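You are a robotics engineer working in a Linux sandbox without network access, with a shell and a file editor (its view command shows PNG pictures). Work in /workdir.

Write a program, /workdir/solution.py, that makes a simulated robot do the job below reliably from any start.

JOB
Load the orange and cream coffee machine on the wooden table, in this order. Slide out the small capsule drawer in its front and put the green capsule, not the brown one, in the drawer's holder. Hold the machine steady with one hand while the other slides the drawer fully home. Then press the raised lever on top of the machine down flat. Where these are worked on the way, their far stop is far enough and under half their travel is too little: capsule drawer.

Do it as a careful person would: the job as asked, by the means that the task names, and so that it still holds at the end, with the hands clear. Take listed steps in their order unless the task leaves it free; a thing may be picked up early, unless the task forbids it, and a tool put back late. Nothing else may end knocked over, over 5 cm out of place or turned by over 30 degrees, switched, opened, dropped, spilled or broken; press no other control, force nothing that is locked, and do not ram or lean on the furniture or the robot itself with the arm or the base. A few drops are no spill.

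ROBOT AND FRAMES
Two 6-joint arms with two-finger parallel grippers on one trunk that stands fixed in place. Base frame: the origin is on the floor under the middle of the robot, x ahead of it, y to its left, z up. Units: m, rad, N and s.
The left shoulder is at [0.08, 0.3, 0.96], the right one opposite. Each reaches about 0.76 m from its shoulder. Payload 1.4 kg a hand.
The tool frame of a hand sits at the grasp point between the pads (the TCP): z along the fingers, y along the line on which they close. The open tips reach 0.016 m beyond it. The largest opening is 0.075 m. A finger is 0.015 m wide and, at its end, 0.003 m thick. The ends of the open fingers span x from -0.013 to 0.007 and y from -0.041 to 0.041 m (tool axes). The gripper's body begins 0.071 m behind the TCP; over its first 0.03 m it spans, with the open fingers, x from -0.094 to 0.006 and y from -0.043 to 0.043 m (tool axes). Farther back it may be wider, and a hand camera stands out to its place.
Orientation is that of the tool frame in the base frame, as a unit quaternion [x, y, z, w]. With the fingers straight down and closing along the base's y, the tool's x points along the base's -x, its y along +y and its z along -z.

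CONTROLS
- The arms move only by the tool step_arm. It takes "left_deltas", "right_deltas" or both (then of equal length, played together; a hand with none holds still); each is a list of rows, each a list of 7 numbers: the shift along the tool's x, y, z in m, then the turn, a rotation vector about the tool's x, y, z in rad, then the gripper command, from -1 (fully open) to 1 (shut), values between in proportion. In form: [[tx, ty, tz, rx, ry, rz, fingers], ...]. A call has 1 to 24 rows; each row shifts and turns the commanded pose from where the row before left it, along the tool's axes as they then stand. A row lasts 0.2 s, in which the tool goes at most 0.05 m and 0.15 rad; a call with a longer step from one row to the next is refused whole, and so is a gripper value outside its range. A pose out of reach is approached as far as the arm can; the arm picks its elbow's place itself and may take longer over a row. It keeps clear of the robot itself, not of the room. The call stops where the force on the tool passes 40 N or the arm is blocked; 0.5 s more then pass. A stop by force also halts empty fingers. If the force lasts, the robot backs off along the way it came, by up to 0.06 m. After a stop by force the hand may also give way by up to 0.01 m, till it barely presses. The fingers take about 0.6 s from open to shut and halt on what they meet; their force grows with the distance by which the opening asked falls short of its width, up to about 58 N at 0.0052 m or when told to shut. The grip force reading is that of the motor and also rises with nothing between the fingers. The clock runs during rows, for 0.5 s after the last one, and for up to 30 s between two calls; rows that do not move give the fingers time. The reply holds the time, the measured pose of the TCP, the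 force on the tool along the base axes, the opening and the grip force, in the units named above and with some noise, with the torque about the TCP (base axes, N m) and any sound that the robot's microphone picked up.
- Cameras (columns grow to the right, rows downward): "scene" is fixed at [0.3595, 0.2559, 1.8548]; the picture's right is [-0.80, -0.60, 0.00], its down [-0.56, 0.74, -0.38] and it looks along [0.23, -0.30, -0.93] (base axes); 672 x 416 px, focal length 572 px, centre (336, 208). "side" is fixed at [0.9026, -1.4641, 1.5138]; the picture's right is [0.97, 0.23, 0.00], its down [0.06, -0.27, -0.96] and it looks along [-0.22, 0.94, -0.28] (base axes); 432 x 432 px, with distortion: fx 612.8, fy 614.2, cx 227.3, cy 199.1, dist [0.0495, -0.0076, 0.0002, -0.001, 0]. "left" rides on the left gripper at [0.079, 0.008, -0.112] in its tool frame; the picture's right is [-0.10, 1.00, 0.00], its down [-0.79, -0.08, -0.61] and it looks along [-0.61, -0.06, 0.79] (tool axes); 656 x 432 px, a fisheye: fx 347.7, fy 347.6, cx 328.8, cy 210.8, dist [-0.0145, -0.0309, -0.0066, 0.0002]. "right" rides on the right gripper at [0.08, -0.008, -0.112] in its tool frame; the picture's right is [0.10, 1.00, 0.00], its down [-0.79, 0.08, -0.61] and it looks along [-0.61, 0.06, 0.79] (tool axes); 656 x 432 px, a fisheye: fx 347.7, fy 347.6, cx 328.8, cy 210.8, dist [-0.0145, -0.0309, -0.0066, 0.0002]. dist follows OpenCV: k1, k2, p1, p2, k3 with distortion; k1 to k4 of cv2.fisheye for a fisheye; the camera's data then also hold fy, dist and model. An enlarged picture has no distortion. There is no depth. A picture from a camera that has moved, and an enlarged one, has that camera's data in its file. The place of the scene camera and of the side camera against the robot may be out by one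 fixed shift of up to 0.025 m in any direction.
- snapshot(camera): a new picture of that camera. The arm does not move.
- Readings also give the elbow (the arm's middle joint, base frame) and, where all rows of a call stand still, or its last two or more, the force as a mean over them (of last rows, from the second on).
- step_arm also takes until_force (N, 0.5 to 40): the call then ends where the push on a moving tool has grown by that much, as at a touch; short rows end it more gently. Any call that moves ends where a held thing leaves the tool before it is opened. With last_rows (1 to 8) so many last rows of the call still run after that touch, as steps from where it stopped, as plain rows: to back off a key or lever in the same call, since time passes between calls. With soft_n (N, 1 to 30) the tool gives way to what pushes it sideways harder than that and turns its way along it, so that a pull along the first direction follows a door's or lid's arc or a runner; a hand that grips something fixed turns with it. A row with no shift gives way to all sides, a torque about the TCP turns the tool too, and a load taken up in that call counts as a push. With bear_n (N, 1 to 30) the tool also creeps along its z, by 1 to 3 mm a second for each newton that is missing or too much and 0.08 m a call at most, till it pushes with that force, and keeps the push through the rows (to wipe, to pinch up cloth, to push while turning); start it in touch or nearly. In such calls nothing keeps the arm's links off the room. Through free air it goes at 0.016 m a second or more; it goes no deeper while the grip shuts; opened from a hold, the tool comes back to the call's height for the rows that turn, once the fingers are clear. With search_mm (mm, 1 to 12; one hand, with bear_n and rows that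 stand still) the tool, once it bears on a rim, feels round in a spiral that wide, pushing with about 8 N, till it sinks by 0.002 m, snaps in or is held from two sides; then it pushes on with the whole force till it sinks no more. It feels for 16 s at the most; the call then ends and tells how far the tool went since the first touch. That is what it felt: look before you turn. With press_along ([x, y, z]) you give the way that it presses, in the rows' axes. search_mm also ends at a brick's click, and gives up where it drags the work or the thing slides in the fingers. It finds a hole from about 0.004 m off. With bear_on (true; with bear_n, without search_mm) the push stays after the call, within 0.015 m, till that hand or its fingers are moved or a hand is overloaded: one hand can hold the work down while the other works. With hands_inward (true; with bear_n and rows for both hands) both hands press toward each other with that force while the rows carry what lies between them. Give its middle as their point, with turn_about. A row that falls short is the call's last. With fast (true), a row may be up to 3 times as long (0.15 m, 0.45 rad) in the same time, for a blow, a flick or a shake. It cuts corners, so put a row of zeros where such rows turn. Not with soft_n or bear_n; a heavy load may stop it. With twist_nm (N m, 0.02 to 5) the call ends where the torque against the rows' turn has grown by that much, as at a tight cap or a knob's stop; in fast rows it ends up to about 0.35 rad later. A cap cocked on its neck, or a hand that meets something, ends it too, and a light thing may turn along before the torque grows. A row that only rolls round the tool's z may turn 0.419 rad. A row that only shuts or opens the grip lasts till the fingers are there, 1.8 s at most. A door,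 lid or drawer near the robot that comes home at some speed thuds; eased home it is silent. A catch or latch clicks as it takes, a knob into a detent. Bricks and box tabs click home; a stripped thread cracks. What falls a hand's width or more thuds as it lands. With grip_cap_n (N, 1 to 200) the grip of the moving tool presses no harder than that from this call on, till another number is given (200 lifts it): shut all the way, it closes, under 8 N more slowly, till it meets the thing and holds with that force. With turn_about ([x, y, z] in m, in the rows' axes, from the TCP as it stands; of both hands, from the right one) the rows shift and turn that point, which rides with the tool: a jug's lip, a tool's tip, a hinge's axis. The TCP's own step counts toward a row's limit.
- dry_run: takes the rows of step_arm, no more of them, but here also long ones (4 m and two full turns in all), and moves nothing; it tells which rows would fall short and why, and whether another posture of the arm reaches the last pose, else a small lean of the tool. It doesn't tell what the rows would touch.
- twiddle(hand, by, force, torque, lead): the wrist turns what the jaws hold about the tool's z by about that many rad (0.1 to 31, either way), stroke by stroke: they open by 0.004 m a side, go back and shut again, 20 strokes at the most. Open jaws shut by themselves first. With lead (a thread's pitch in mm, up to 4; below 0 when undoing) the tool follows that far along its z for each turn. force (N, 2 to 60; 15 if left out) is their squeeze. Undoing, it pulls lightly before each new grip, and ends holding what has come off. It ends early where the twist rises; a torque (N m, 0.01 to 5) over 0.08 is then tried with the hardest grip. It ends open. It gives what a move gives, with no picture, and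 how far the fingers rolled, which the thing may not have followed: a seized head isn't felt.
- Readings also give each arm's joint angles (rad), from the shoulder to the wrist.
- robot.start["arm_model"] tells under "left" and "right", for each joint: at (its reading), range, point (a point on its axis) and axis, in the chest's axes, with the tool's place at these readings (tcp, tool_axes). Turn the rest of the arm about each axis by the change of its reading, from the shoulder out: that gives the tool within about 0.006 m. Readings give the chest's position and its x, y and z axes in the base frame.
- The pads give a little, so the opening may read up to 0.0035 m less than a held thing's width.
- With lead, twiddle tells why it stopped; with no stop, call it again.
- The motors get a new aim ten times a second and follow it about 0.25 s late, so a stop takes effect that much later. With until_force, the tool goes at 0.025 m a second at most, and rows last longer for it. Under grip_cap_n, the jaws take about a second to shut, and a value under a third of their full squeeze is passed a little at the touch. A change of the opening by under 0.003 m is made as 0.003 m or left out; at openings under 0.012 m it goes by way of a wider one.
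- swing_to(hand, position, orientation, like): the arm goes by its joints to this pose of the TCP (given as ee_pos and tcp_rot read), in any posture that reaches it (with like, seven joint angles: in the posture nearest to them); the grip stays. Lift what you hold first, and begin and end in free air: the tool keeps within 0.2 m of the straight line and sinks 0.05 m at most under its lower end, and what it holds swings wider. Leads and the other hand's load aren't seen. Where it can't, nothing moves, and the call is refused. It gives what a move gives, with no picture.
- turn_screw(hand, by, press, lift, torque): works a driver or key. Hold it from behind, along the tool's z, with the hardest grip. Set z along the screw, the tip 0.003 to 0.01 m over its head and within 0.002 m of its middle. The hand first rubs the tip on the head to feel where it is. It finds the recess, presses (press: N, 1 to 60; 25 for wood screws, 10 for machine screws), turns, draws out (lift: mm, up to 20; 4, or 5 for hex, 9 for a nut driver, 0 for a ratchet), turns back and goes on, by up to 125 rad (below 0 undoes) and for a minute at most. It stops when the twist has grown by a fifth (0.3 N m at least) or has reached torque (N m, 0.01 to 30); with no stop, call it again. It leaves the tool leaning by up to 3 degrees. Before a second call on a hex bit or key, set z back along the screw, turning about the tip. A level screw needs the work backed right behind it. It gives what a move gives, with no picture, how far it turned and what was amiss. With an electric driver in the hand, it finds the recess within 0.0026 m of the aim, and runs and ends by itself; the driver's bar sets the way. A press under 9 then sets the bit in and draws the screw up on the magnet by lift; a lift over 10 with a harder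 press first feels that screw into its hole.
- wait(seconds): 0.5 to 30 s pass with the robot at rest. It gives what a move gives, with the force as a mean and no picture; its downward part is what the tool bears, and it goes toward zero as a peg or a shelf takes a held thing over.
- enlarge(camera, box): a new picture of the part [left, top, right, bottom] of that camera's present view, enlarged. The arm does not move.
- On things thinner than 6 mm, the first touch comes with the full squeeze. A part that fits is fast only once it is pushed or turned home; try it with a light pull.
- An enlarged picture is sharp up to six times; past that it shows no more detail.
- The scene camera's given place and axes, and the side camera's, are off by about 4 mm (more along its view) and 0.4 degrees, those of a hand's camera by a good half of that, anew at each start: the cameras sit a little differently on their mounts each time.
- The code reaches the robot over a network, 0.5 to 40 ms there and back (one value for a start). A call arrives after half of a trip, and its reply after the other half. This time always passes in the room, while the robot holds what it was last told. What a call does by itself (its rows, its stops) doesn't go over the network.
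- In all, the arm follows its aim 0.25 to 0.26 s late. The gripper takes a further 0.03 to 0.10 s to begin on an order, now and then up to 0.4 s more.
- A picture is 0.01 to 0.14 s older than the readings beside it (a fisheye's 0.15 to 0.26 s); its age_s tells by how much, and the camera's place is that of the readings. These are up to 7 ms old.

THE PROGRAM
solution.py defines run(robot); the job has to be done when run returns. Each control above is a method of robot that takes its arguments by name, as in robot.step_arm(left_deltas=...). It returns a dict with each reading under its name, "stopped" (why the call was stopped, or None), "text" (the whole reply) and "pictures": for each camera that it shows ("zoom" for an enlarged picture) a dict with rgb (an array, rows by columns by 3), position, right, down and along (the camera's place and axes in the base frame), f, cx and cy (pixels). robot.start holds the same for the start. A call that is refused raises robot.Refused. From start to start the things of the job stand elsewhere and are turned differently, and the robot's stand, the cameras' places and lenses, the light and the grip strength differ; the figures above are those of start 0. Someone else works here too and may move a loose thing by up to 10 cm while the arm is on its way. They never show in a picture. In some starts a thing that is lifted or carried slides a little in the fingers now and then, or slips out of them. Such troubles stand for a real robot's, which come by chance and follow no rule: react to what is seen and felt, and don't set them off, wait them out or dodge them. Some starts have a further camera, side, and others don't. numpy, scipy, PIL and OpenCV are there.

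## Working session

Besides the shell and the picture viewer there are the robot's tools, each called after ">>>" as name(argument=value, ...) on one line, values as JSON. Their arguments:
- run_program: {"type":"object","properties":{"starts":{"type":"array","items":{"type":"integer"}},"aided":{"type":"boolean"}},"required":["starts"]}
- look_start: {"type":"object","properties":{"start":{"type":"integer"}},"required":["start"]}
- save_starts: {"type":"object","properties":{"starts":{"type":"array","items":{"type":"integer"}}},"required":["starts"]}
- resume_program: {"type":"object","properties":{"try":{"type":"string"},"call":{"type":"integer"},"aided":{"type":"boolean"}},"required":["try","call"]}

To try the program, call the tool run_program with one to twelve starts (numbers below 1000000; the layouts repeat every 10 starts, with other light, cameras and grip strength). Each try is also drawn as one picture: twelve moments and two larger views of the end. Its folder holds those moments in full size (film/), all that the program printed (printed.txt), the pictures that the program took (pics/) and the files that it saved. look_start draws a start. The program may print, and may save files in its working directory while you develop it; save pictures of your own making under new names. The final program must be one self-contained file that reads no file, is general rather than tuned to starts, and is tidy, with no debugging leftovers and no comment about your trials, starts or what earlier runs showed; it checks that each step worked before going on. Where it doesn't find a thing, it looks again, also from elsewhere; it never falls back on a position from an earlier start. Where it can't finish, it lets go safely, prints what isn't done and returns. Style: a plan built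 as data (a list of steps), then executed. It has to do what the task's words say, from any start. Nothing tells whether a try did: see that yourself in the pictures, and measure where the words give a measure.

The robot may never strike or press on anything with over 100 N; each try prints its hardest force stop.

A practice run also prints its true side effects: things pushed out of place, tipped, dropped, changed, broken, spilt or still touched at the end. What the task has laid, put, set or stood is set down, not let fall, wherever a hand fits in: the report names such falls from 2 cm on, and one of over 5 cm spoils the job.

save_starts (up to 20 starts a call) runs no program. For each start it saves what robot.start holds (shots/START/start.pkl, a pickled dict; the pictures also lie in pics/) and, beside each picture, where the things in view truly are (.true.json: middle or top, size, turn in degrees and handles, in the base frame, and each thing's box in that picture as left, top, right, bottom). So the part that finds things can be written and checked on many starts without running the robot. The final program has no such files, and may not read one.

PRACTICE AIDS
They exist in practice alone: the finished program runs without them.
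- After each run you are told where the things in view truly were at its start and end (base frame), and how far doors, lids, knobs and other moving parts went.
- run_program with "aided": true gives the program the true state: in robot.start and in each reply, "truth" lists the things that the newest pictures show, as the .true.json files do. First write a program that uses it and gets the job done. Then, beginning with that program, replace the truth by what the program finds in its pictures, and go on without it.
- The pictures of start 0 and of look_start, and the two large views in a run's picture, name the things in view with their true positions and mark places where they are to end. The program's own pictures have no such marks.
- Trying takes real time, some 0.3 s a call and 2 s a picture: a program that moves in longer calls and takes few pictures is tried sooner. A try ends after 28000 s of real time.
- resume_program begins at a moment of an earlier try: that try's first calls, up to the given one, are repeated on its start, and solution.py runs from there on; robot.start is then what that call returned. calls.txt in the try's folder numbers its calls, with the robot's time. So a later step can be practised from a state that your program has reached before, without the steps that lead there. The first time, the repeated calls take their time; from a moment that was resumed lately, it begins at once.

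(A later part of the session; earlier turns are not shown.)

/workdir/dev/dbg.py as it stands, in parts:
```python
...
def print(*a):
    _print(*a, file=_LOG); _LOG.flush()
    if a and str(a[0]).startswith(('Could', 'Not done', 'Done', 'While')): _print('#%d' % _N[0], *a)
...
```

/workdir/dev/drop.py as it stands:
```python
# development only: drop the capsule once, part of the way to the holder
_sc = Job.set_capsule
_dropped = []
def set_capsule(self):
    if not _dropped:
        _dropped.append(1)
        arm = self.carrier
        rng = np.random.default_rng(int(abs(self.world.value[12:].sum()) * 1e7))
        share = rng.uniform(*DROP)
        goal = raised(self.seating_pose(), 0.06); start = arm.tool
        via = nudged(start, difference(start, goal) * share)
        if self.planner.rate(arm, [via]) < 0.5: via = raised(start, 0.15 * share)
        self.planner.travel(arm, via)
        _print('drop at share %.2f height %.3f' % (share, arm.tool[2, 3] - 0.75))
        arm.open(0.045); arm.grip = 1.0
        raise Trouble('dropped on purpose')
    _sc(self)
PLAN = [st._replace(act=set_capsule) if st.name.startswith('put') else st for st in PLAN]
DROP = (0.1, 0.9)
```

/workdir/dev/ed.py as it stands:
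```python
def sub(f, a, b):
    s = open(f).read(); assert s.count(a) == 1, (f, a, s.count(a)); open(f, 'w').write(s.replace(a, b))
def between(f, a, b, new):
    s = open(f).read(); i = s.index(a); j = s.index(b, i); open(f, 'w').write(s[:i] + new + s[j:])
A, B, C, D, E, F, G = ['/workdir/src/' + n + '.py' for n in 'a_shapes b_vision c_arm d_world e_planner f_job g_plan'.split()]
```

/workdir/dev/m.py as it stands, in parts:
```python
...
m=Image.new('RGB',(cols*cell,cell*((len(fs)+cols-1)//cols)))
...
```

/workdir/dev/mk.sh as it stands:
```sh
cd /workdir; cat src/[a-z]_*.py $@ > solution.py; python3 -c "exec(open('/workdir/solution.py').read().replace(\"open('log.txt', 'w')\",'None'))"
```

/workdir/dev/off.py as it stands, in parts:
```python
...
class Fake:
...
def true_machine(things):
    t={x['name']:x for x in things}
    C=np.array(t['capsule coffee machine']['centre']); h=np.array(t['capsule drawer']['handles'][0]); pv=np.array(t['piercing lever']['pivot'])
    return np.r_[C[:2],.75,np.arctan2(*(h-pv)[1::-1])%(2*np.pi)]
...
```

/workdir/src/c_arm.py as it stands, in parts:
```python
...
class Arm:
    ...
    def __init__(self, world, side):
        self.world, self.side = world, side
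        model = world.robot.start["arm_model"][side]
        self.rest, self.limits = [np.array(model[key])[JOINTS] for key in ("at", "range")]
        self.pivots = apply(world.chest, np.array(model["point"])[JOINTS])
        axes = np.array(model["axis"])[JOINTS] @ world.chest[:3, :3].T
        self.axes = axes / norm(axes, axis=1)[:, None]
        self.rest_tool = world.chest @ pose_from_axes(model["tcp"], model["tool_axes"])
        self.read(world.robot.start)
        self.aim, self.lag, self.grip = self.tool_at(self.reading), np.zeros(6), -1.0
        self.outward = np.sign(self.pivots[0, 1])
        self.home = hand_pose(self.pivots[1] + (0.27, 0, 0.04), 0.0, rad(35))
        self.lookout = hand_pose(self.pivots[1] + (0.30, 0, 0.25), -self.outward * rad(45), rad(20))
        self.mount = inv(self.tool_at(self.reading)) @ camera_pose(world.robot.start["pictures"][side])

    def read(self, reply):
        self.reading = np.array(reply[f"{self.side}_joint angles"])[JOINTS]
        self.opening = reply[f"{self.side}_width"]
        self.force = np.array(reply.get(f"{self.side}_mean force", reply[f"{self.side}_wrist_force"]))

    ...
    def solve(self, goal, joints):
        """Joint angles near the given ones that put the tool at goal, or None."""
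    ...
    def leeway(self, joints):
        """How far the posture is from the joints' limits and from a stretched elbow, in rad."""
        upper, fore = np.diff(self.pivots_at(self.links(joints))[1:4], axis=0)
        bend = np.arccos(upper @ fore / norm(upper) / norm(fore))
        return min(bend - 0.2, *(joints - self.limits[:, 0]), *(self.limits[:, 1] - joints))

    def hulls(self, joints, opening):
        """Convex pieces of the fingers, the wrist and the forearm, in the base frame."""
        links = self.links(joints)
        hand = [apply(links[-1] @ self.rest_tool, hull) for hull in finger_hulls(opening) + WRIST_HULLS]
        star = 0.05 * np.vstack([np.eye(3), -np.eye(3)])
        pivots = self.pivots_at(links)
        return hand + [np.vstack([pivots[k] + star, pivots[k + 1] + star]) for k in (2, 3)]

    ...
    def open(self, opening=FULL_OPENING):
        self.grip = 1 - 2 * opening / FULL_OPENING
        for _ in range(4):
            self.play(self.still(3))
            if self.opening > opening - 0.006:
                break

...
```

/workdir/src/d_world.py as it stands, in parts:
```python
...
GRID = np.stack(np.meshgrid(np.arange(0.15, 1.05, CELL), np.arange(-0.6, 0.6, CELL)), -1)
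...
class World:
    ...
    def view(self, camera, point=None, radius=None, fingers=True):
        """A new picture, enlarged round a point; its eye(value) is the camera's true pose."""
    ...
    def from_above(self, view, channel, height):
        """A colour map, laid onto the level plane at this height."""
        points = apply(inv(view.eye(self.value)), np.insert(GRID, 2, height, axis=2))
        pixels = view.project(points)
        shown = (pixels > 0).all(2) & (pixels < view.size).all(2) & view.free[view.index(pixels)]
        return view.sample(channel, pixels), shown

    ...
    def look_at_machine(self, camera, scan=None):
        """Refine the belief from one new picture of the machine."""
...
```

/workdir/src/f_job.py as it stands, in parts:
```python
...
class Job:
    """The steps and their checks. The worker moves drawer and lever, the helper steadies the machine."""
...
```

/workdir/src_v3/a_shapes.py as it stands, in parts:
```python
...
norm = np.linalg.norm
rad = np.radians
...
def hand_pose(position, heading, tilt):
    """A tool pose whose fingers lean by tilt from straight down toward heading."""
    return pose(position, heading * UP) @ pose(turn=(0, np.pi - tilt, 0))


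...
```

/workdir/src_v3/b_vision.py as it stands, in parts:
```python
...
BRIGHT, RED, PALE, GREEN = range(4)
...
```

View /workdir/view/a.png

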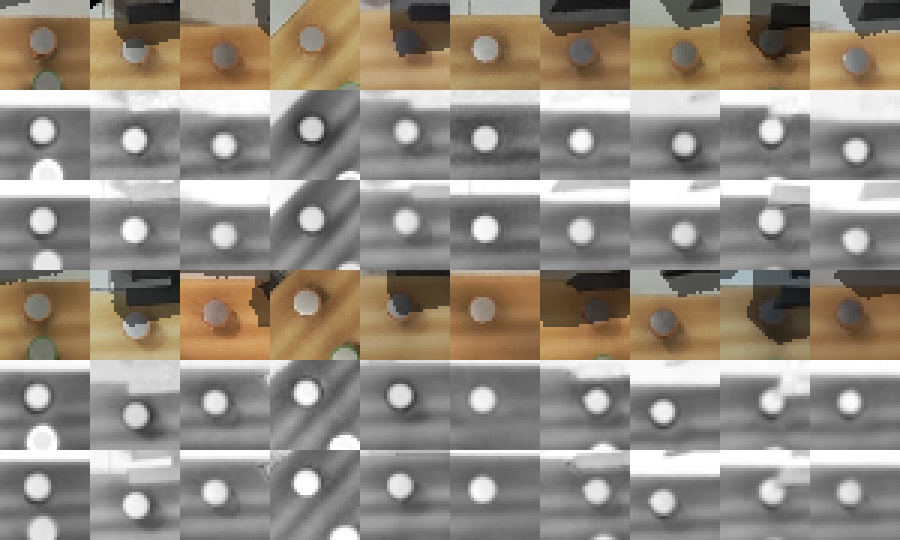

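```bash
cd /workdir; for d in runs/023_start154 runs/018_start21; do grep -A3 "^> find_capsule" $d/log.txt | head -4; done; cat dev/m.py; ls runs/023_start154 | head -80 | tr '\n' ' '
```

```text
> find_capsule
> clear_hands
  #38 pic scene
  #39 pic scene
> find_capsule
> clear_hands
  #51 t66.1 r n9  uvz [416.6 190.4 239.5] F(uvz) [ 2.1 -1.6 -2.8] w 0.0747  
  #52 pic scene
import sys, os
from PIL import Image, ImageDraw
cols=int(sys.argv[1]); cell=int(sys.argv[2]); fs=[f for f in sys.argv[3:] if os.path.exists(f) or print('missing',f)]
m=Image.new('RGB',(cols*cell,cell*((len(fs)+cols-1)//cols)))
for k,f in enumerate(fs):
    im=Image.open(f).convert('RGB'); s=cell/max(im.size); im=im.resize((int(im.width*s),int(im.height*s)),Image.LANCZOS)
    ImageDraw.Draw(im).text((2,2),'/'.join(f.split('/')[-2:]),fill=(255,255,0)); m.paste(im,((k%cols)*cell,(k//cols)*cell))
m.save('/workdir/view/a.png')
calls.txt film film.png fits.pkl log.txt p001.jpg p002.jpg p005.jpg p007.jpg p011.jpg p013.jpg p018.jpg p020.jpg p026.jpg p029.jpg p037.jpg p038.jpg p039.jpg p041.jpg p044.jpg p046.jpg p048.jpg p056.jpg p057.jpg p067.jpg p068.jpg p069.jpg p070.jpg p071.jpg p072.jpg p073.jpg p074.jpg p075.jpg p076.jpg p077.jpg p078.jpg p080.jpg p083.jpg p086.jpg p089.jpg p091.jpg p093.jpg p098.jpg p099.jpg p101.jpg p102.jpg p107.jpg p108.jpg p116.jpg p117.jpg p120.jpg p124.jpg p126.jpg p131.jpg p133.jpg p149.jpg p150.jpg p152.jpg p154.jpg p156.jpg p191.jpg p193.jpg pics printed.txt solution.py v002_m.jpg v005_m.jpg v007_m.jpg v011_m.jpg v013_m.jpg v018_m.jpg v020_m.jpg v026_m.jpg v029_m.jpg v037_m.jpg v039_c.jpg v041_m.jpg v044_c.jpg v046_c.jpg v048_c.jpg 
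```

```bash
cd /workdir; python3 dev/m.py 2 560 runs/023_start154/p038.jpg runs/023_start154/v037_m.jpg runs/018_start21/p052.jpg runs/023_start121/p038.jpg
```

```text
missing runs/023_start121/p038.jpg
```

View /workdir/view/a.png

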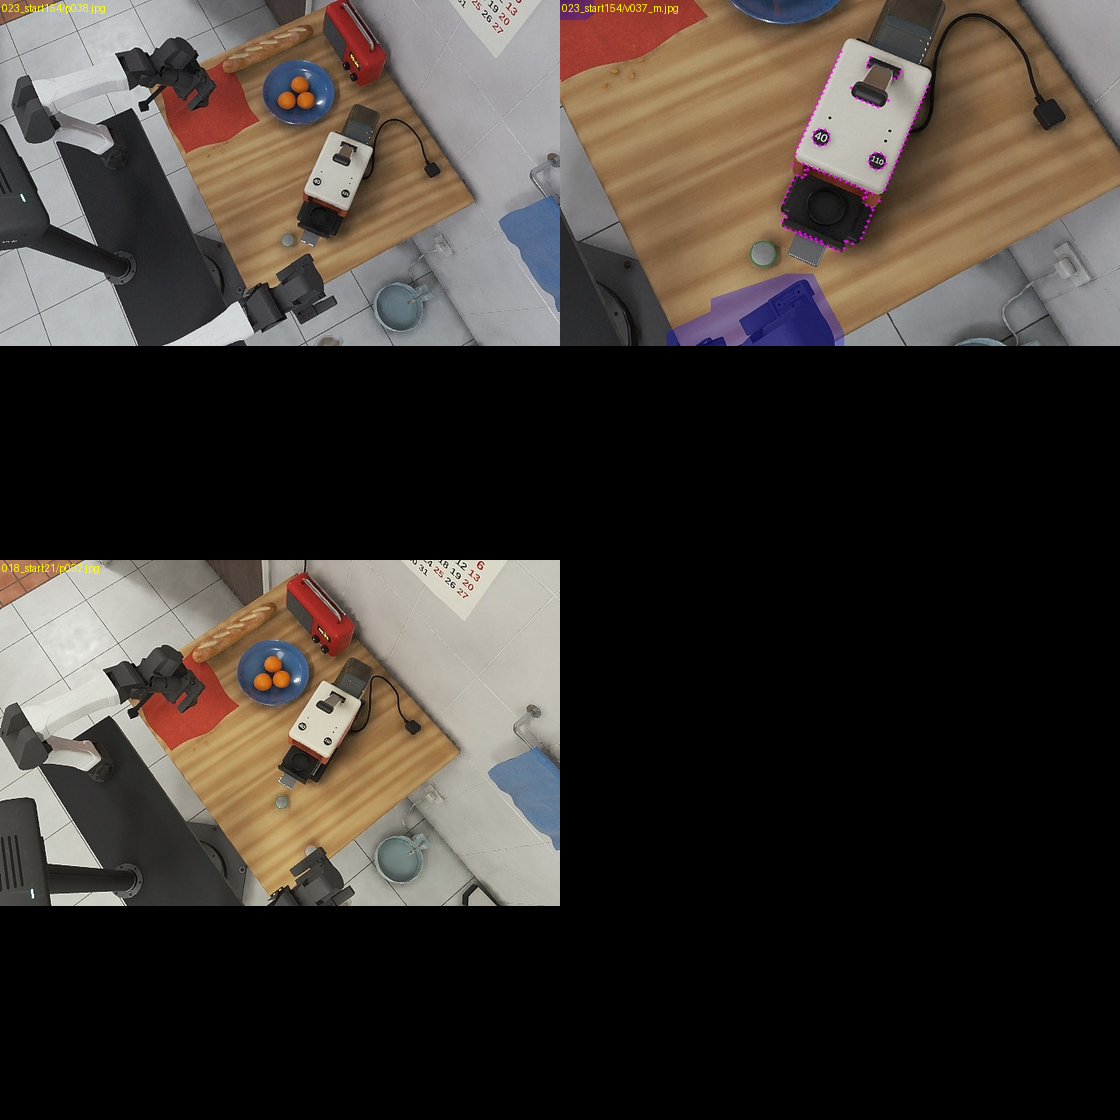

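```bash
cd /workdir; cat > dev/t11.py <<'E'
exec(open('/workdir/dev/off.py').read())
W=[]
for st in range(20):
    R=Fake(st); j=Job(R); w=j.world; w.value[:4]=true_machine(R.things); w.look_at_machine('scene')
    caps=sorted([np.array(t['centre']) for t in R.things if t['name']=='coffee capsule'],key=lambda c:c[1]); W.append((j,w,caps))
print('cams',np.array([w.robot.start['pictures']['scene']['position'] for _,w,_ in W[:10]]).round(2).tolist())
for r,turn,z,tilt in [(0.27,0,0.04,35),(0.27,20,0.04,35),(0.22,0,0.04,35),(0.22,20,0.04,35),(0.22,30,0.04,35),(0.25,25,0.04,35),(0.25,30,0.04,35),(0.19,25,0.04,30)]:
    out=[]
    for j,w,caps in W:
        for a in w.arms.values():
            h=a.outward*rad(turn); home=hand_pose(a.pivots[1]*(0,0,1)+a.pivots[0]*(1,1,0)+(a.pivots[1]-a.pivots[0])[0]*np.array([np.cos(h),np.sin(h),0])+(r*np.cos(h),r*np.sin(h),z),h,rad(tilt)); q=a.solve(home,a.rest); a.reading=q
        v=w.view('scene'); _,shown=w.from_above(v,RED,0.779)
        d=norm(GRID-caps[0][:2],axis=2); out.append(round(100*d[~shown].min()))
    pts=np.vstack(a.hulls(q,0.075))
    print(r,turn,z,tilt,'home',home[:3,3],'leeway %.2f'%a.leeway(q),'ymin %.2f'%pts[:,1].min(),'free cm',out)
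E
python3 dev/t11.py
```

```text
cams [[0.36, 0.26, 1.85], [0.38, -0.03, 1.9], [0.23, 0.05, 1.86], [0.4, 0.3, 1.88], [0.28, 0.02, 2.23], [0.43, -0.04, 1.9], [0.25, 0.06, 1.86], [0.27, 0.13, 1.86], [0.34, 0.19, 1.89], [0.31, 0.06, 1.88]]
0.27 0 0.04 35 home [ 0.35 -0.3   1.  ] leeway 0.77 ymin -0.38 free cm [18, 8, 6, 19, 4, 11, 9, 9, 6, 8, 16, 6, 0, 28, 7, 12, 4, 10, 3, 8]
0.27 20 0.04 35 home [ 0.333 -0.399  1.   ] leeway 0.77 ymin -0.47 free cm [28, 8, 17, 19, 14, 11, 20, 20, 18, 19, 27, 10, 11, 31, 18, 22, 15, 21, 13, 19]
0.22 0 0.04 35 home [ 0.3 -0.3  1. ] leeway 0.68 ymin -0.38 free cm [22, 8, 8, 19, 6, 11, 13, 12, 10, 11, 21, 10, 1, 30, 11, 14, 8, 13, 7, 11]
0.22 20 0.04 35 home [ 0.286 -0.382  1.   ] leeway 0.68 ymin -0.45 free cm [30, 8, 16, 19, 15, 11, 22, 21, 18, 20, 29, 10, 10, 31, 20, 23, 17, 22, 15, 20]
0.22 30 0.04 35 home [ 0.268 -0.42   1.   ] leeway 0.68 ymin -0.49 free cm [35, 8, 21, 19, 19, 11, 26, 26, 23, 24, 34, 10, 14, 31, 24, 24, 21, 27, 19, 24]
0.25 25 0.04 35 home [ 0.305 -0.414  1.   ] leeway 0.74 ymin -0.48 free cm [32, 8, 19, 19, 16, 11, 23, 23, 20, 22, 30, 10, 12, 31, 21, 24, 18, 24, 16, 22]
0.25 30 0.04 35 home [ 0.294 -0.435  1.   ] leeway 0.74 ymin -0.50 free cm [34, 8, 22, 19, 19, 11, 26, 26, 23, 24, 33, 10, 15, 31, 24, 24, 20, 27, 19, 25]
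0.19 25 0.04 30 home [ 0.25  -0.389  1.   ] leeway 0.54 ymin -0.46 free cm [34, 8, 19, 19, 18, 11, 25, 24, 21, 23, 32, 10, 12, 31, 23, 24, 20, 25, 18, 23]
```

```bash
cd /workdir; python3 - <<'E'
exec(open('dev/ed.py').read())
sub(C,"self.home = hand_pose(self.pivots[1] + (0.27, 0, 0.04), 0.0, rad(35))","self.home = hand_pose(self.pivots[1] + (0.225, self.outward * 0.085, 0.04), self.outward * rad(20), rad(35))")
E
sed -i 's/^DROP = .*/DROP = (0.85, 1.0)/' dev/drop.py; sh dev/mk.sh dev/dbg.py dev/drop.py
```

```text
(no output)
```

>>> run_program(starts=[200,211,228,239], aided=true)

```text
start 200: the program ran to its end; ended at 292 s after 197 calls; force stops 0; side effects: none; picture: runs/024_start200/film.png
truly, at the start (base frame, m): capsule drawer middle [0.576, 0.042, 0.924], slid to 0.0 (shut 0.0, open 0.072); coffee capsule middle [0.506, -0.181, 0.764], turned -28.0 degrees; capsule holder top [0.599, 0.037, 0.924], turned -103.0 degrees; capsule coffee machine middle [0.687, 0.017, 0.871], turned -103.0 degrees; piercing lever middle [0.66, 0.023, 1.079], turned to 54.3 degrees (shut 0.0, open 55.0); crumb of crust middle [0.428, 0.244, 0.753], turned -46.0 degrees; crumb of crust middle [0.405, 0.228, 0.751], turned 22.0 degrees; crumb of crust middle [0.45, 0.224, 0.752], turned -113.0 degrees; crumb of crust middle [0.475, 0.24, 0.752], turned 180.0 degrees; coffee capsule middle [0.5, -0.24, 0.764], turned -180.0 degrees; napkin middle [0.477, 0.387, 0.751], its own corners [[0.62, 0.525, 0.751], [0.36, 0.532, 0.753], [0.345, 0.266, 0.751], [0.605, 0.259, 0.752]], 100% lying open; short coffee button middle [0.606, 0.075, 0.995], slid to -0.0 (shut 0.0, open 0.002); mandarin middle [0.708, 0.27, 0.779], turned 180.0 degrees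; fruit bowl middle [0.75, 0.27, 0.779], turned -180.0 degrees; long coffee button middle [0.588, -0.001, 0.995], slid to -0.0 (shut 0.0, open 0.002); mandarin middle [0.763, 0.242, 0.778], turned 180.0 degrees
truly, at the end (base frame, m): capsule drawer middle [0.575, 0.041, 0.924], slid to 0.0 (shut 0.0, open 0.072); coffee capsule middle [0.6, 0.037, 0.939], turned 99.0 degrees; capsule holder top [0.599, 0.036, 0.924], turned -103.0 degrees; capsule coffee machine middle [0.687, 0.016, 0.871], turned -103.0 degrees; piercing lever middle [0.621, 0.031, 1.002], turned to -0.0 degrees (shut 0.0, open 55.0); napkin middle [0.477, 0.387, 0.751], its own corners [[0.62, 0.525, 0.751], [0.36, 0.532, 0.753], [0.345, 0.266, 0.751], [0.605, 0.259, 0.752]], 100% lying open; crumb of crust middle [0.428, 0.244, 0.753], turned -46.0 degrees; crumb of crust middle [0.405, 0.228, 0.751], turned 22.0 degrees; coffee capsule middle [0.5, -0.24, 0.764], turned -180.0 degrees; short coffee button middle [0.605, 0.075, 0.995], slid to -0.0 (shut 0.0, open 0.002)
truly, parts that move: capsule drawer slides from 0 (shut) to 72 (open) mm: 0 at the start, 0 to 68.9 on the way, 0 at the end; piercing lever turns from 0 (shut) to 55 (open) degrees: 54.3 at the start, 0 to 54.4 on the way, -0 at the end; short coffee button slides from 0 (shut) to 2 (open) mm: -0 at the start, -0 to -0 on the way, -0 at the end; long coffee button slides from 0 (shut) to 2 (open) mm: -0 at the start, -0 to -0 on the way, -0 at the end
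drop at share 0.92 height 0.253
#76 Could not put the capsule in the holder: dropped on purpose.
#197 Done: the capsule is in, the drawer is home and the lever is flat.

start 211: the program ran to its end; ended at 300 s after 213 calls; force stops 0; side effects: none; picture: runs/024_start211/film.png
truly, at the start (base frame, m): capsule drawer middle [0.56, -0.018, 0.924], slid to 0.0001 (shut 0.0, open 0.072); coffee capsule middle [0.419, -0.075, 0.764], turned -150.0 degrees; capsule holder top [0.582, -0.009, 0.924], turned -69.0 degrees; capsule coffee machine middle [0.667, 0.023, 0.871], turned -69.0 degrees; piercing lever middle [0.641, 0.013, 1.079], turned to 54.3 degrees (shut 0.0, open 55.0); coffee capsule middle [0.4, -0.24, 0.764], turned -180.0 degrees; crumb of crust middle [0.375, 0.24, 0.752], turned 180.0 degrees; crumb of crust middle [0.328, 0.244, 0.753], turned -46.0 degrees; crumb of crust middle [0.35, 0.224, 0.752], turned -113.0 degrees; napkin middle [0.377, 0.387, 0.751], its own corners [[0.52, 0.525, 0.751], [0.26, 0.532, 0.753], [0.245, 0.266, 0.751], [0.505, 0.259, 0.752]], 100% lying open; crumb of crust middle [0.305, 0.228, 0.751], turned 22.0 degrees; mandarin middle [0.608, 0.27, 0.779], turned 180.0 degrees; fruit bowl middle [0.65, 0.27, 0.779], turned -180.0 degrees; mandarin middle [0.663, 0.242, 0.778], turned 180.0 degrees; mandarin middle [0.672, 0.299, 0.779], turned -179.0 degrees; baguette middle [0.65, 0.48, 0.776], turned 180.0 degrees
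truly, at the end (base frame, m): capsule drawer middle [0.56, -0.017, 0.924], slid to 0.0 (shut 0.0, open 0.072); coffee capsule middle [0.584, -0.006, 0.939], turned -156.0 degrees; capsule holder top [0.582, -0.009, 0.924], turned -69.0 degrees; capsule coffee machine middle [0.667, 0.023, 0.871], turned -69.0 degrees; piercing lever middle [0.604, 0.0, 1.003], turned to 0.4 degrees (shut 0.0, open 55.0); napkin middle [0.377, 0.387, 0.751], its own corners [[0.52, 0.525, 0.751], [0.26, 0.532, 0.753], [0.245, 0.266, 0.751], [0.505, 0.259, 0.752]], 100% lying open; crumb of crust middle [0.328, 0.244, 0.753], turned -46.0 degrees; crumb of crust middle [0.375, 0.24, 0.752], turned 180.0 degrees; crumb of crust middle [0.305, 0.228, 0.751], turned 22.0 degrees; crumb of crust middle [0.35, 0.224, 0.752], turned -113.0 degrees; coffee capsule middle [0.4, -0.24, 0.764], turned -180.0 degrees; mandarin middle [0.608, 0.27, 0.779], turned 180.0 degrees; baguette middle [0.65, 0.48, 0.776], turned 180.0 degrees; fruit bowl middle [0.65, 0.27, 0.779], turned -180.0 degrees; mandarin middle [0.672, 0.299, 0.779], turned -179.0 degrees; short coffee button middle [0.566, 0.027, 0.995], slid to -0.0 (shut 0.0, open 0.002)
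truly, parts that move: capsule drawer slides from 0 (shut) to 72 (open) mm: 0.1 at the start, 0 to 72 on the way, 0 at the end; piercing lever turns from 0 (shut) to 55 (open) degrees: 54.3 at the start, 0.4 to 54.4 on the way, 0.4 at the end; long coffee button slides from 0 (shut) to 2 (open) mm: -0 at the start, -0 to -0 on the way, -0 at the end; short coffee button slides from 0 (shut) to 2 (open) mm: -0 at the start, -0 to -0 on the way, -0 at the end; radio tuning knob turns from 0 (shut) to 270 (open) degrees: 0 at the start, 0 to 0 on the way, 0 at the end; radio volume knob turns from 0 (shut) to 270 (open) degrees: 0 at the start, 0 to 0 on the way, 0 at the end
drop at share 0.89 height 0.244
#60 Could not put the capsule in the holder: dropped on purpose.
#92 Could not pick up the green capsule: the capsule is not seen in the fingers.
#213 Done: the capsule is in, the drawer is home and the lever is flat.

start 228: the program ran to its end; ended at 317 s after 217 calls; force stops 0; side effects: none; picture: runs/024_start228/film.png
truly, at the start (base frame, m): capsule drawer middle [0.552, -0.026, 0.924], slid to 0.0001 (shut 0.0, open 0.072); coffee capsule middle [0.404, -0.208, 0.764], turned 95.0 degrees; capsule holder top [0.572, -0.039, 0.924], turned -124.0 degrees; capsule coffee machine middle [0.647, -0.09, 0.871], turned -124.0 degrees; piercing lever middle [0.624, -0.075, 1.079], turned to 54.3 degrees (shut 0.0, open 55.0); coffee capsule middle [0.4, -0.29, 0.764], turned -180.0 degrees; napkin middle [0.377, 0.337, 0.751], its own corners [[0.52, 0.475, 0.751], [0.26, 0.482, 0.753], [0.245, 0.216, 0.751], [0.505, 0.209, 0.752]], 100% lying open; crumb of crust middle [0.375, 0.19, 0.752], turned 180.0 degrees; crumb of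 crust middle [0.328, 0.194, 0.753], turned -46.0 degrees; crumb of crust middle [0.35, 0.174, 0.752], turned -113.0 degrees; crumb of crust middle [0.305, 0.178, 0.751], turned 22.0 degrees; mandarin middle [0.608, 0.22, 0.779], turned 180.0 degrees; fruit bowl middle [0.65, 0.22, 0.779], turned -180.0 degrees; long coffee button middle [0.548, -0.07, 0.995], slid to -0.0 (shut 0.0, open 0.002); mandarin middle [0.672, 0.249, 0.779], turned -179.0 degrees; baguette middle [0.65, 0.43, 0.776], turned 180.0 degrees
truly, at the end (base frame, m): capsule drawer middle [0.553, -0.025, 0.924], slid to 0.0 (shut 0.0, open 0.072); coffee capsule middle [0.571, -0.037, 0.939], turned -129.0 degrees; capsule holder top [0.572, -0.039, 0.924], turned -124.0 degrees; capsule coffee machine middle [0.647, -0.09, 0.871], turned -124.0 degrees; piercing lever middle [0.591, -0.052, 1.003], turned to 0.2 degrees (shut 0.0, open 55.0); napkin middle [0.377, 0.337, 0.751], its own corners [[0.52, 0.475, 0.751], [0.26, 0.482, 0.753], [0.245, 0.216, 0.751], [0.505, 0.209, 0.752]], 100% lying open; coffee capsule middle [0.4, -0.29, 0.764], turned -180.0 degrees; crumb of crust middle [0.328, 0.194, 0.753], turned -46.0 degrees; crumb of crust middle [0.375, 0.19, 0.752], turned 180.0 degrees; crumb of crust middle [0.305, 0.178, 0.751], turned 22.0 degrees; crumb of crust middle [0.35, 0.174, 0.752], turned -113.0 degrees; long coffee button middle [0.549, -0.07, 0.995], slid to -0.0 (shut 0.0, open 0.002); mandarin middle [0.608, 0.22, 0.779], turned 180.0 degrees; baguette middle [0.65, 0.43, 0.776], turned 180.0 degrees; fruit bowl middle [0.65, 0.22, 0.779], turned -180.0 degrees; mandarin middle [0.672, 0.249, 0.779], turned -179.0 degrees
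truly, parts that move: capsule drawer slides from 0 (shut) to 72 (open) mm: 0.1 at the start, 0 to 72 on the way, 0 at the end; piercing lever turns from 0 (shut) to 55 (open) degrees: 54.3 at the start, 0.2 to 54.4 on the way, 0.2 at the end; long coffee button slides from 0 (shut) to 2 (open) mm: -0 at the start, -0 to -0 on the way, -0 at the end; short coffee button slides from 0 (shut) to 2 (open) mm: -0 at the start, -0 to -0 on the way, -0 at the end
drop at share 0.89 height 0.243
#63 Could not put the capsule in the holder: dropped on purpose.
#93 Could not pick up the green capsule: the capsule is not seen in the fingers.
#217 Done: the capsule is in, the drawer is home and the lever is flat.

start 239: the program ran to its end; ended at 197 s after 149 calls; force stops 0; side effects: capsule green on the floor; picture: runs/024_start239/film.png
truly, at the start (base frame, m): capsule drawer middle [0.517, 0.012, 0.924], slid to 0.0001 (shut 0.0, open 0.072); coffee capsule middle [0.385, -0.064, 0.764], turned -62.0 degrees; capsule holder top [0.54, 0.006, 0.924], turned -105.0 degrees; capsule coffee machine middle [0.627, -0.018, 0.871], turned -105.0 degrees; piercing lever middle [0.6, -0.01, 1.079], turned to 54.3 degrees (shut 0.0, open 55.0); coffee capsule middle [0.4, -0.24, 0.764], turned -180.0 degrees; crumb of crust middle [0.375, 0.24, 0.752], turned 180.0 degrees; crumb of crust middle [0.328, 0.244, 0.753], turned -46.0 degrees; napkin middle [0.377, 0.387, 0.751], its own corners [[0.52, 0.525, 0.751], [0.26, 0.532, 0.753], [0.245, 0.266, 0.751], [0.505, 0.259, 0.752]], 100% lying open; crumb of crust middle [0.35, 0.224, 0.752], turned -113.0 degrees; crumb of crust middle [0.305, 0.228, 0.751], turned 22.0 degrees; mandarin middle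 [0.608, 0.27, 0.779], turned 180.0 degrees; fruit bowl middle [0.65, 0.27, 0.779], turned -180.0 degrees; mandarin middle [0.663, 0.242, 0.778], turned 180.0 degrees; mandarin middle [0.672, 0.299, 0.779], turned -179.0 degrees; short coffee button middle [0.548, 0.044, 0.995], slid to -0.0 (shut 0.0, open 0.002)
truly, at the end (base frame, m): capsule drawer middle [0.449, 0.031, 0.924], slid to 0.0707 (shut 0.0, open 0.072); coffee capsule middle [-0.177, 0.374, 0.016], turned 26.0 degrees; capsule holder top [0.472, 0.025, 0.924], turned -105.0 degrees; capsule coffee machine middle [0.627, -0.018, 0.871], turned -105.0 degrees; piercing lever middle [0.601, -0.01, 1.079], turned to 54.4 degrees (shut 0.0, open 55.0); napkin middle [0.377, 0.387, 0.751], its own corners [[0.52, 0.525, 0.751], [0.26, 0.532, 0.753], [0.245, 0.266, 0.751], [0.505, 0.259, 0.752]], 100% lying open; crumb of crust middle [0.328, 0.244, 0.753], turned -46.0 degrees; coffee capsule middle [0.4, -0.24, 0.764], turned -180.0 degrees; crumb of crust middle [0.305, 0.228, 0.751], turned 22.0 degrees; crumb of crust middle [0.375, 0.24, 0.752], turned 180.0 degrees; crumb of crust middle [0.35, 0.224, 0.752], turned -113.0 degrees; mandarin middle [0.608, 0.27, 0.779], turned 180.0 degrees; long coffee button middle [0.528, -0.031, 0.995], slid to -0.0 (shut 0.0, open 0.002); short coffee button middle [0.548, 0.044, 0.995], slid to -0.0 (shut 0.0, open 0.002); baguette middle [0.65, 0.48, 0.776], turned 180.0 degrees; fruit bowl middle [0.65, 0.27, 0.779], turned -180.0 degrees
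truly, parts that move: capsule drawer slides from 0 (shut) to 72 (open) mm: 0.1 at the start, 0 to 70.7 on the way, 70.7 at the end; piercing lever turns from 0 (shut) to 55 (open) degrees: 54.3 at the start, 54.3 to 54.4 on the way, 54.4 at the end; short coffee button slides from 0 (shut) to 2 (open) mm: -0 at the start, -0 to -0 on the way, -0 at the end; long coffee button slides from 0 (shut) to 2 (open) mm: -0 at the start, -0 to -0 on the way, -0 at the end
drop at share 0.98 height 0.264
#57 Could not put the capsule in the holder: dropped on purpose.
#91 Could not find the green capsule: the green capsule is not to be seen.
#119 Could not find the green capsule: the green capsule is not to be seen.
#147 Could not find the green capsule: the green capsule is not to be seen.
#149 Not done: find the green capsule; pick up the green capsule; put the capsule in the holder; hold the machine steady; slide the drawer home; let go of the machine; press the lever flat; take the hands clear
```

```bash
cd /workdir; for s in 211 228; do echo == $s; sed -n '/dropped on purpose/,/> hold_machine/p' runs/024_start$s/log.txt | grep -v "machine fit\|machine REfit\|^> \|pic scene$\|pic left$\|pic right$" | cut -c1-150 | sed -n 8,62p; done
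```

```text
== 211
  #67 t95.5 r n14  uvz [481.2 260.1 249.1] F(uvz) [-3.8  0.1  2.4] w 0.0749  
  #68 pic scene C=[0.491,-0.041,0.952]/6
     capsule overlap 0.53 (next 0.25) xyz [ 0.484 -0.036  0.942] uvz [187.4  -2.1 189.8] axis [-0.001  0.001  1.   ]
  #76 t100.2 r n12  uvz [315.5   0.2 256. ] F(uvz) [ 2.2  2.2 -1.7] w 0.0749  
     capsule overlap 0.54 (next -1.00) xyz [ 0.506 -0.029  0.947] uvz [164.2  -1.4 194.8] axis [ 0.047 -0.042  0.998]
     grasp right heading 32 (0) tilt 45 lean 45 cpu 1 clutter [[0.88, -0.13, 0.78], [0.39, -0.24, 0.78]]
  #79 t102.3 r n2  uvz [317.8  -0.  261.6] F(uvz) [-1.9 -0.8 -0.9] w 0.0749  
  #81 t104.4 r n3  uvz [317.9  -1.  261.8] F(uvz) [-2.1 -0.9  0.9] w 0.0587  
  #82 t105.7 r n4  uvz [250.    8.8 259.6] F(uvz) [ 4.9 -0.4 -1.7] w 0.0587  
  #84 t106.8 r n2  uvz [229.1   1.5 239.3] F(uvz) [ 0.6  0.7 -0.4] w 0.0587  
  #86 t107.9 r n2  uvz [217.4   2.5 225.2] F(uvz) [ 5.4  1.3 -1.1] w 0.0587  
  #88 t109.5 r n5  uvz [194.3   0.1 205. ] F(uvz) [ 4.9  0.4 -0.6] w 0.0587  
     settled [-0.1 -1.7 -0.3]
  #89 t112.0 r n2 {'grip_cap_n': 12} uvz [191.   -0.1 206.8] F(uvz) [ 3.4  0.4 -0.1] w 0.0374  
  #90 t113.0 r n2 {'grip_cap_n': 12} uvz [191.   -0.1 206.8] F(uvz) [ 3.3  0.4 -0.1] w 0.0374  
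  #91 t115.5 r n10  uvz [224.5   6.1 257.6] F(uvz) [-4.6 -0.5  1.3] w 0.0374  
  #92 pic right C=[0.461,-0.057,1.004]/8
     capsule overlap 0.42 (next 0.27) xyz [ 0.453 -0.053  0.996] uvz [223.9   2.3 244.8] axis [-0.328 -0.071  0.942]
     in hand [ 5.8  0.  13.8] [-0.708 -0.002 -0.706]
!! take_capsule the capsule is not seen in the fingers
Could not pick up the green capsule: the capsule is not seen in the fingers.
  #93 t116.6 r n2 {'grip_cap_n': 12} uvz [224.5   6.1 257.6] F(uvz) [-4.1 -0.7  1.3] w 0.0374  
  #94 t120.0 r n13  uvz [ 253.7 -186.4   66.9] F(uvz) [4.3 2.8 0.9] w 0.0374  
  #95 t122.9 r n12  uvz [ 235.  -200.7   32.2] F(uvz) [-0.4 -0.1  2.1] w 0.0374  
  #96 t124.2 r n3  uvz [ 234.9 -201.5   32.3] F(uvz) [2.1 1.5 2.1] w 0.0583  
  #97 t126.1 r n7  uvz [ 278.6 -170.4   89. ] F(uvz) [-3.8 -2.6 -0.8] w 0.0583  
  #98 t127.4 r n3  uvz [ 281.4 -168.5   86. ] F(uvz) [-3.6 -2.3 -1.4] w 0.0749  
  #99 t128.3 r n2  uvz [ 281.7 -168.9   86. ] F(uvz) [-1.9 -1.4 -0.8] w 0.0749  
  #100 t129.2 l n2  uvz [ 205.7 -460.7  248.1] F(uvz) [ 1.7  0.5 -1. ] w 0.0745  
  #101 t133.5 r n18  uvz [489.3 256.8 245.7] F(uvz) [ 0.2 -2.1 -3.3] w 0.0749  
  #102 pic scene C=[0.369,0.13,0.765]/0
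     capsule overlap 0.88 (next 0.37) xyz [0.363 0.136 0.767] uvz [ 241.1 -205.2   15.5] axis [0.004 0.001 1.   ]
     grasp right heading 55 (0) tilt 45 lean 45 cpu 1 clutter [[0.88, -0.13, 0.78], [0.39, -0.24, 0.78]]
  #108 t139.4 r n12  uvz [319.1  -1.7 260.1] F(uvz) [ 2.7  1.3 -1.5] w 0.0749  
  #110 t141.9 r n3  uvz [318.8  -4.4 265.4] F(uvz) [ 2.7  1.7 -2.3] w 0.0572  
  #111 t144.5 r n10  uvz [ 292.7 -169.    87.6] F(uvz) [5.7 3.1 1.3] w 0.0572  
     capsule overlap 0.65 (next 0.44) xyz [0.367 0.14  0.768] uvz [ 237.2 -209.    17.1] axis [0.005 0.002 1.   ]
  #113 t146.3 r n3  uvz [ 271.8 -186.    67. ] F(uvz) [2.9 2.9 1.3] w 0.0572  
     capsule overlap 0.65 (next 0.46) xyz [0.365 0.139 0.772] uvz [ 239.5 -208.7   20.9] axis [0.007 0.017 1.   ]
  #115 t147.9 r n2  uvz [ 261.1 -194.1   56.7] F(uvz) [3.8 2.5 1.7] w 0.0572  
     capsule overlap 0.67 (next 0.45) xyz [0.364 0.139 0.774] uvz [ 239.9 -209.2   22.9] axis [0.007 0.023 1.   ]
  #117 t150.6 r n4  uvz [ 244.8 -204.6   37.1] F(uvz) [3.9 3.3 1.4] w 0.0572  
     settled [-0.2 -1.1 -0.3]
  #118 t152.9 r n2 {'grip_cap_n': 12} uvz [ 241.5 -206.    38.8] F(uvz) [2.7 1.9 1.4] w 0.0382  
  #119 t153.8 r n2 {'grip_cap_n': 12} uvz [ 241.5 -206.    38.8] F(uvz) [2.9 1.8 1.5] w 0.0382  
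  #120 t156.3 r n10  uvz [ 271.3 -186.7   86.3] F(uvz) [-4.  -2.  -0.9] w 0.0382  
  #121 pic right C=[0.348,0.104,0.814]/0
     capsule overlap 0.70 (next 0.55) xyz [0.341 0.11  0.823] uvz [ 271.4 -190.    71.7] axis [ 0.003 -0.001  1.   ]
     in hand [ 9.2  3.  11.4] [-0.715 -0.013 -0.699]
     capsule overlap 0.70 (next 0.49) xyz [0.341 0.11  0.823] uvz [ 271.3 -189.7   71.7] axis [-0. -0.  1.]
     in hand [ 9.3  2.7 11.3] [-0.716 -0.016 -0.698]
  #123 t161.2 r n17  uvz [165.3   3.5 264.4] F(uvz) [ 6.6  0.7 -1.6] w 0.0378  
  #124 pic right C=[0.512,-0.036,0.994]/3
     capsule overlap 0.65 (next 0.45) xyz [ 0.508 -0.03   1.001] uvz [165.4   0.4 250.5] axis [0.073 0.075 0.995]
     in hand [9.9 3.2 9.7] [-0.653 -0.085 -0.752]
== 228
  #70 t98.5 l n16  uvz [ 546.  -202.2  251.4] F(uvz) [-1.9 -1.3  1.1] w 0.0745  
  #71 pic scene C=[0.499,-0.147,0.765]/0
     capsule overlap 0.79 (next 0.37) xyz [ 0.492 -0.145  0.762] uvz [ 90.1 128.   12.2] axis [-0.004  0.004  1.   ]
     grasp left heading -1 (0) tilt 45 lean 45 cpu 1 clutter [[0.39, -0.29, 0.78]]
  #77 t104.1 l n12  uvz [314.9   2.2 257.2] F(uvz) [ 3.1 -1.  -2. ] w 0.0745  
  #79 t106.2 l n3  uvz [313.3   4.  259.1] F(uvz) [ 3.2 -0.4 -1.5] w 0.0595  
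  #80 t109.6 l n14  uvz [141.6 163.8  90.2] F(uvz) [-0.7  0.4  0.8] w 0.0595  
     capsule overlap 0.71 (next 0.41) xyz [ 0.494 -0.146  0.759] uvz [ 88.4 127.1  10.3] axis [0.017 0.01  1.   ]
  #82 t111.4 l n3  uvz [125.2 147.9  56.3] F(uvz) [12.2 -4.6  1. ] w 0.0595  
     capsule overlap 0.72 (next 0.48) xyz [ 0.493 -0.145  0.76 ] uvz [ 89.5 127.6  11.3] axis [0.007 0.018 1.   ]
  #84 t113.0 l n2  uvz [111.4 143.6  47.1] F(uvz) [ 8.2 -2.9  0.4] w 0.0595  
     capsule overlap 0.67 (next 0.47) xyz [ 0.492 -0.145  0.76 ] uvz [ 90.6 127.6  11. ] axis [0.002 0.009 1.   ]
  #86 t115.8 l n5  uvz [ 92.6 132.   27.5] F(uvz) [ 5.3 -1.7  0.8] w 0.0595  
  #87 t116.7 l n2  uvz [ 98.8 129.8  18. ] F(uvz) [-3.   1.3 -0.3] w 0.0595  
  #88 t118.0 l n4  uvz [ 90.7 131.4  37.3] F(uvz) [ 4.3 -0.6 -0.6] w 0.0595  
  #89 t119.4 l n4  uvz [ 98.8 130.   15.1] F(uvz) [-9.6  5.  -0.7] w 0.0595  
     settled [-3.5  0.9  9.8]
  #90 t121.7 l n2 {'grip_cap_n': 12} uvz [ 98.6 131.6  14.2] F(uvz) [-2.4  1.1  0. ] w 0.0372  
  #91 t122.6 l n2 {'grip_cap_n': 12} uvz [ 98.6 131.6  14.2] F(uvz) [ 1.9 -0.8  0. ] w 0.0372  
  #92 t125.1 l n10  uvz [132.7 151.3  60.4] F(uvz) [-7.   3.3 -1.2] w 0.0370  
  #93 pic left C=[0.459,-0.139,0.81]/1
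     capsule overlap 0.39 (next 0.21) xyz [ 0.443 -0.137  0.801] uvz [135.8 148.9  51.7] axis [-0.386 -0.206  0.899]
     in hand [ 5.8  0.1 13.9] [-0.702 -0.007 -0.712]
!! take_capsule the capsule is not seen in the fingers
Could not pick up the green capsule: the capsule is not seen in the fingers.
  #94 t126.3 l n2 {'grip_cap_n': 12} uvz [132.7 151.4  60.4] F(uvz) [-6.9  2.5 -0.8] w 0.0370  
  #95 t128.7 l n9  uvz [206.1 191.1  69.2] F(uvz) [-2.   0.7 -1.3] w 0.0370  
  #96 t131.9 l n13  uvz [188.1 198.3  34. ] F(uvz) [ 1.3 -0.5  1.3] w 0.0370  
  #97 t133.2 l n3  uvz [187.2 198.9  34.5] F(uvz) [-0.   0.5  1.6] w 0.0580  
  #98 t135.1 l n7  uvz [241.6 178.3  90.1] F(uvz) [-4.2  2.2 -0.7] w 0.0580  
  #99 t136.4 l n3  uvz [242.9 177.8  88.3] F(uvz) [-3.8  1.9 -1.4] w 0.0750  
  #100 t137.3 l n2  uvz [243.1 178.3  87.7] F(uvz) [ 0.4  0.8 -0.7] w 0.0750  
  #101 t138.2 r n2  uvz [111.5 435.8 248.3] F(uvz) [ 1.6  0.6 -1.7] w 0.0750  
  #102 t142.7 l n19  uvz [ 548.8 -200.1  244.5] F(uvz) [ 1.2  2.3 -3.4] w 0.0750  
  #103 pic scene C=[0.397,-0.174,0.765]/0
     capsule overlap 0.85 (next 0.43) xyz [ 0.389 -0.172  0.762] uvz [159.  207.7  10.8] axis [-0.005  0.007  1.   ]
     grasp left heading -55 (0) tilt 45 lean 45 cpu 1 clutter [[0.39, -0.29, 0.78]]
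  #109 t148.6 l n12  uvz [313.3   0.5 259.5] F(uvz) [ 3.5 -0.5 -1.8] w 0.0750  
  #111 t151.2 l n3  uvz [313.2   2.1 262.9] F(uvz) [ 2.2 -0.3 -0.9] w 0.0570  
  #112 t154.0 l n11  uvz [215.6 183.   87.8] F(uvz) [ 4.1 -1.6  0.2] w 0.0570  
     capsule overlap 0.68 (next 0.43) xyz [ 0.389 -0.183  0.762] uvz [153.7 216.8  12.5] axis [ 0.028 -0.005  1.   ]
  #114 t155.8 l n3  uvz [195.2 204.2  60.8] F(uvz) [ 5.8 -2.6  1.7] w 0.0570  
     capsule overlap 0.73 (next 0.46) xyz [ 0.388 -0.182  0.761] uvz [155.6 217.   12. ] axis [ 0.025 -0.004  1.   ]
  #116 t157.6 l n2  uvz [180.7 206.3  47.6] F(uvz) [ 5.3 -2.7  1.6] w 0.0570  
     capsule overlap 0.66 (next 0.45) xyz [ 0.391 -0.182  0.762] uvz [152.6 214.9  12.9] axis [ 0.048 -0.015  0.999]
  #118 t160.5 l n5  uvz [158.2 215.1  27.4] F(uvz) [ 8.5 -2.1  2.6] w 0.0570  
  #119 t161.4 l n2  uvz [158.3 213.2  26.5] F(uvz) [-2.   1.4  0.5] w 0.0570  
     settled [ 0.2 -0.4  0.3]
  #120 t163.7 l n2 {'grip_cap_n': 12} uvz [158.7 211.4  24.7] F(uvz) [-0.8  0.8  0.2] w 0.0376  
  #121 t164.7 l n2 {'grip_cap_n': 12} uvz [158.7 211.4  24.7] F(uvz) [-0.5  0.6  0.4] w 0.0376  
  #122 t167.2 l n10  uvz [191.6 196.9  71.1] F(uvz) [-4.3  2.2 -0.7] w 0.0376  
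  #123 pic left C=[0.379,-0.142,0.81]/0
     capsule overlap 0.62 (next 0.51) xyz [ 0.372 -0.147  0.81 ] uvz [187.6 197.1  61.4] axis [ 0.05  -0.014  0.999]
     in hand [4.1 1.1 9.6] [-0.667  0.003 -0.745]
     capsule overlap 0.62 (next 0.49) xyz [ 0.372 -0.146  0.811] uvz [188.7 196.5  62.1] axis [ 0.073 -0.016  0.997]
```

```bash
cd /workdir; cat > dev/set.py <<'E'
import re,glob,sys,numpy as np
for d in sorted(sum([glob.glob('/workdir/runs/'+a+'_start*') for a in sys.argv[1:]],[])):
    L=open(d+'/log.txt').read().splitlines(); out=[]
    for i,l in enumerate(L):
        if 'settled' in l:
            r=np.array([float(x) for x in re.search(r'\[(.*)\]',l)[1].split()]); P=[]; k=i-1
            while (m:=re.search(r'^  #\d+ t.*uvz \[(.*?)\]',L[k])): P.insert(0,np.array([float(x) for x in m[1].split()])); k-=1
            e=[np.linalg.norm(P[-1]+r-p) for p in P]
            if e[-1]>2.2 or len(e)>2: out.append('/'.join('%.0f'%x for x in e))
    print(d[-12:],*out)
E
python3 dev/set.py 018 019 021 023 024; python3 dev/m.py 4 300 runs/024_start211/p092.jpg runs/024_start211/v092_c.jpg runs/024_start228/p093.jpg runs/024_start228/v093_c.jpg runs/024_start211/v077_c.jpg runs/024_start211/v075_c.jpg runs/024_start211/v121_c.jpg  runs/024_start228/v123_c.jpg
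```

```text
s/018_start0 4/4/3/2 3/4/2/1
/018_start21 4/2 4/4/2 6/4/2 4/5/2 2/5/2
/018_start46 7/4/1 2/2/1
/018_start52 3
/018_start64 3 3/3/2/2 3/2
/018_start79 3/4/3/1 6/2/1 3/2/3/2
019_start108 3 3 3/2/2
019_start115 3/4/3/3 3 3/3/1
/019_start21 2 10/3/2
/019_start79 5/4/5/3 3/3/2/1
/019_start83 3 2/3/2
/019_start97 3/3/3/2
s/021_start0 3/2/4/2 3/8/6/6 7/7/0
021_start165 3/5/1 2/3/6/1 2 2/2/1
021_start176 2/3/2/1
021_start187 5/5/3/3 3/3/2 3/6/5/1
021_start198 2/4/3/2
s/021_start3 3/2/2/2 6/3/3/3 4/3
023_start121 3 3/6/5/1 3/3/1 3/3/2 7/3/3/4
023_start132 24/22/27/21 2 5/3/1
023_start143 3 2/2/1
023_start154 3/4/3/5 3/3/2/1
024_start200 2 3
024_start211 4/3/1
024_start228 4/2 2/3/2/3 4/8/13/10
024_start239 2
missing runs/024_start211/v077_c.jpg
```

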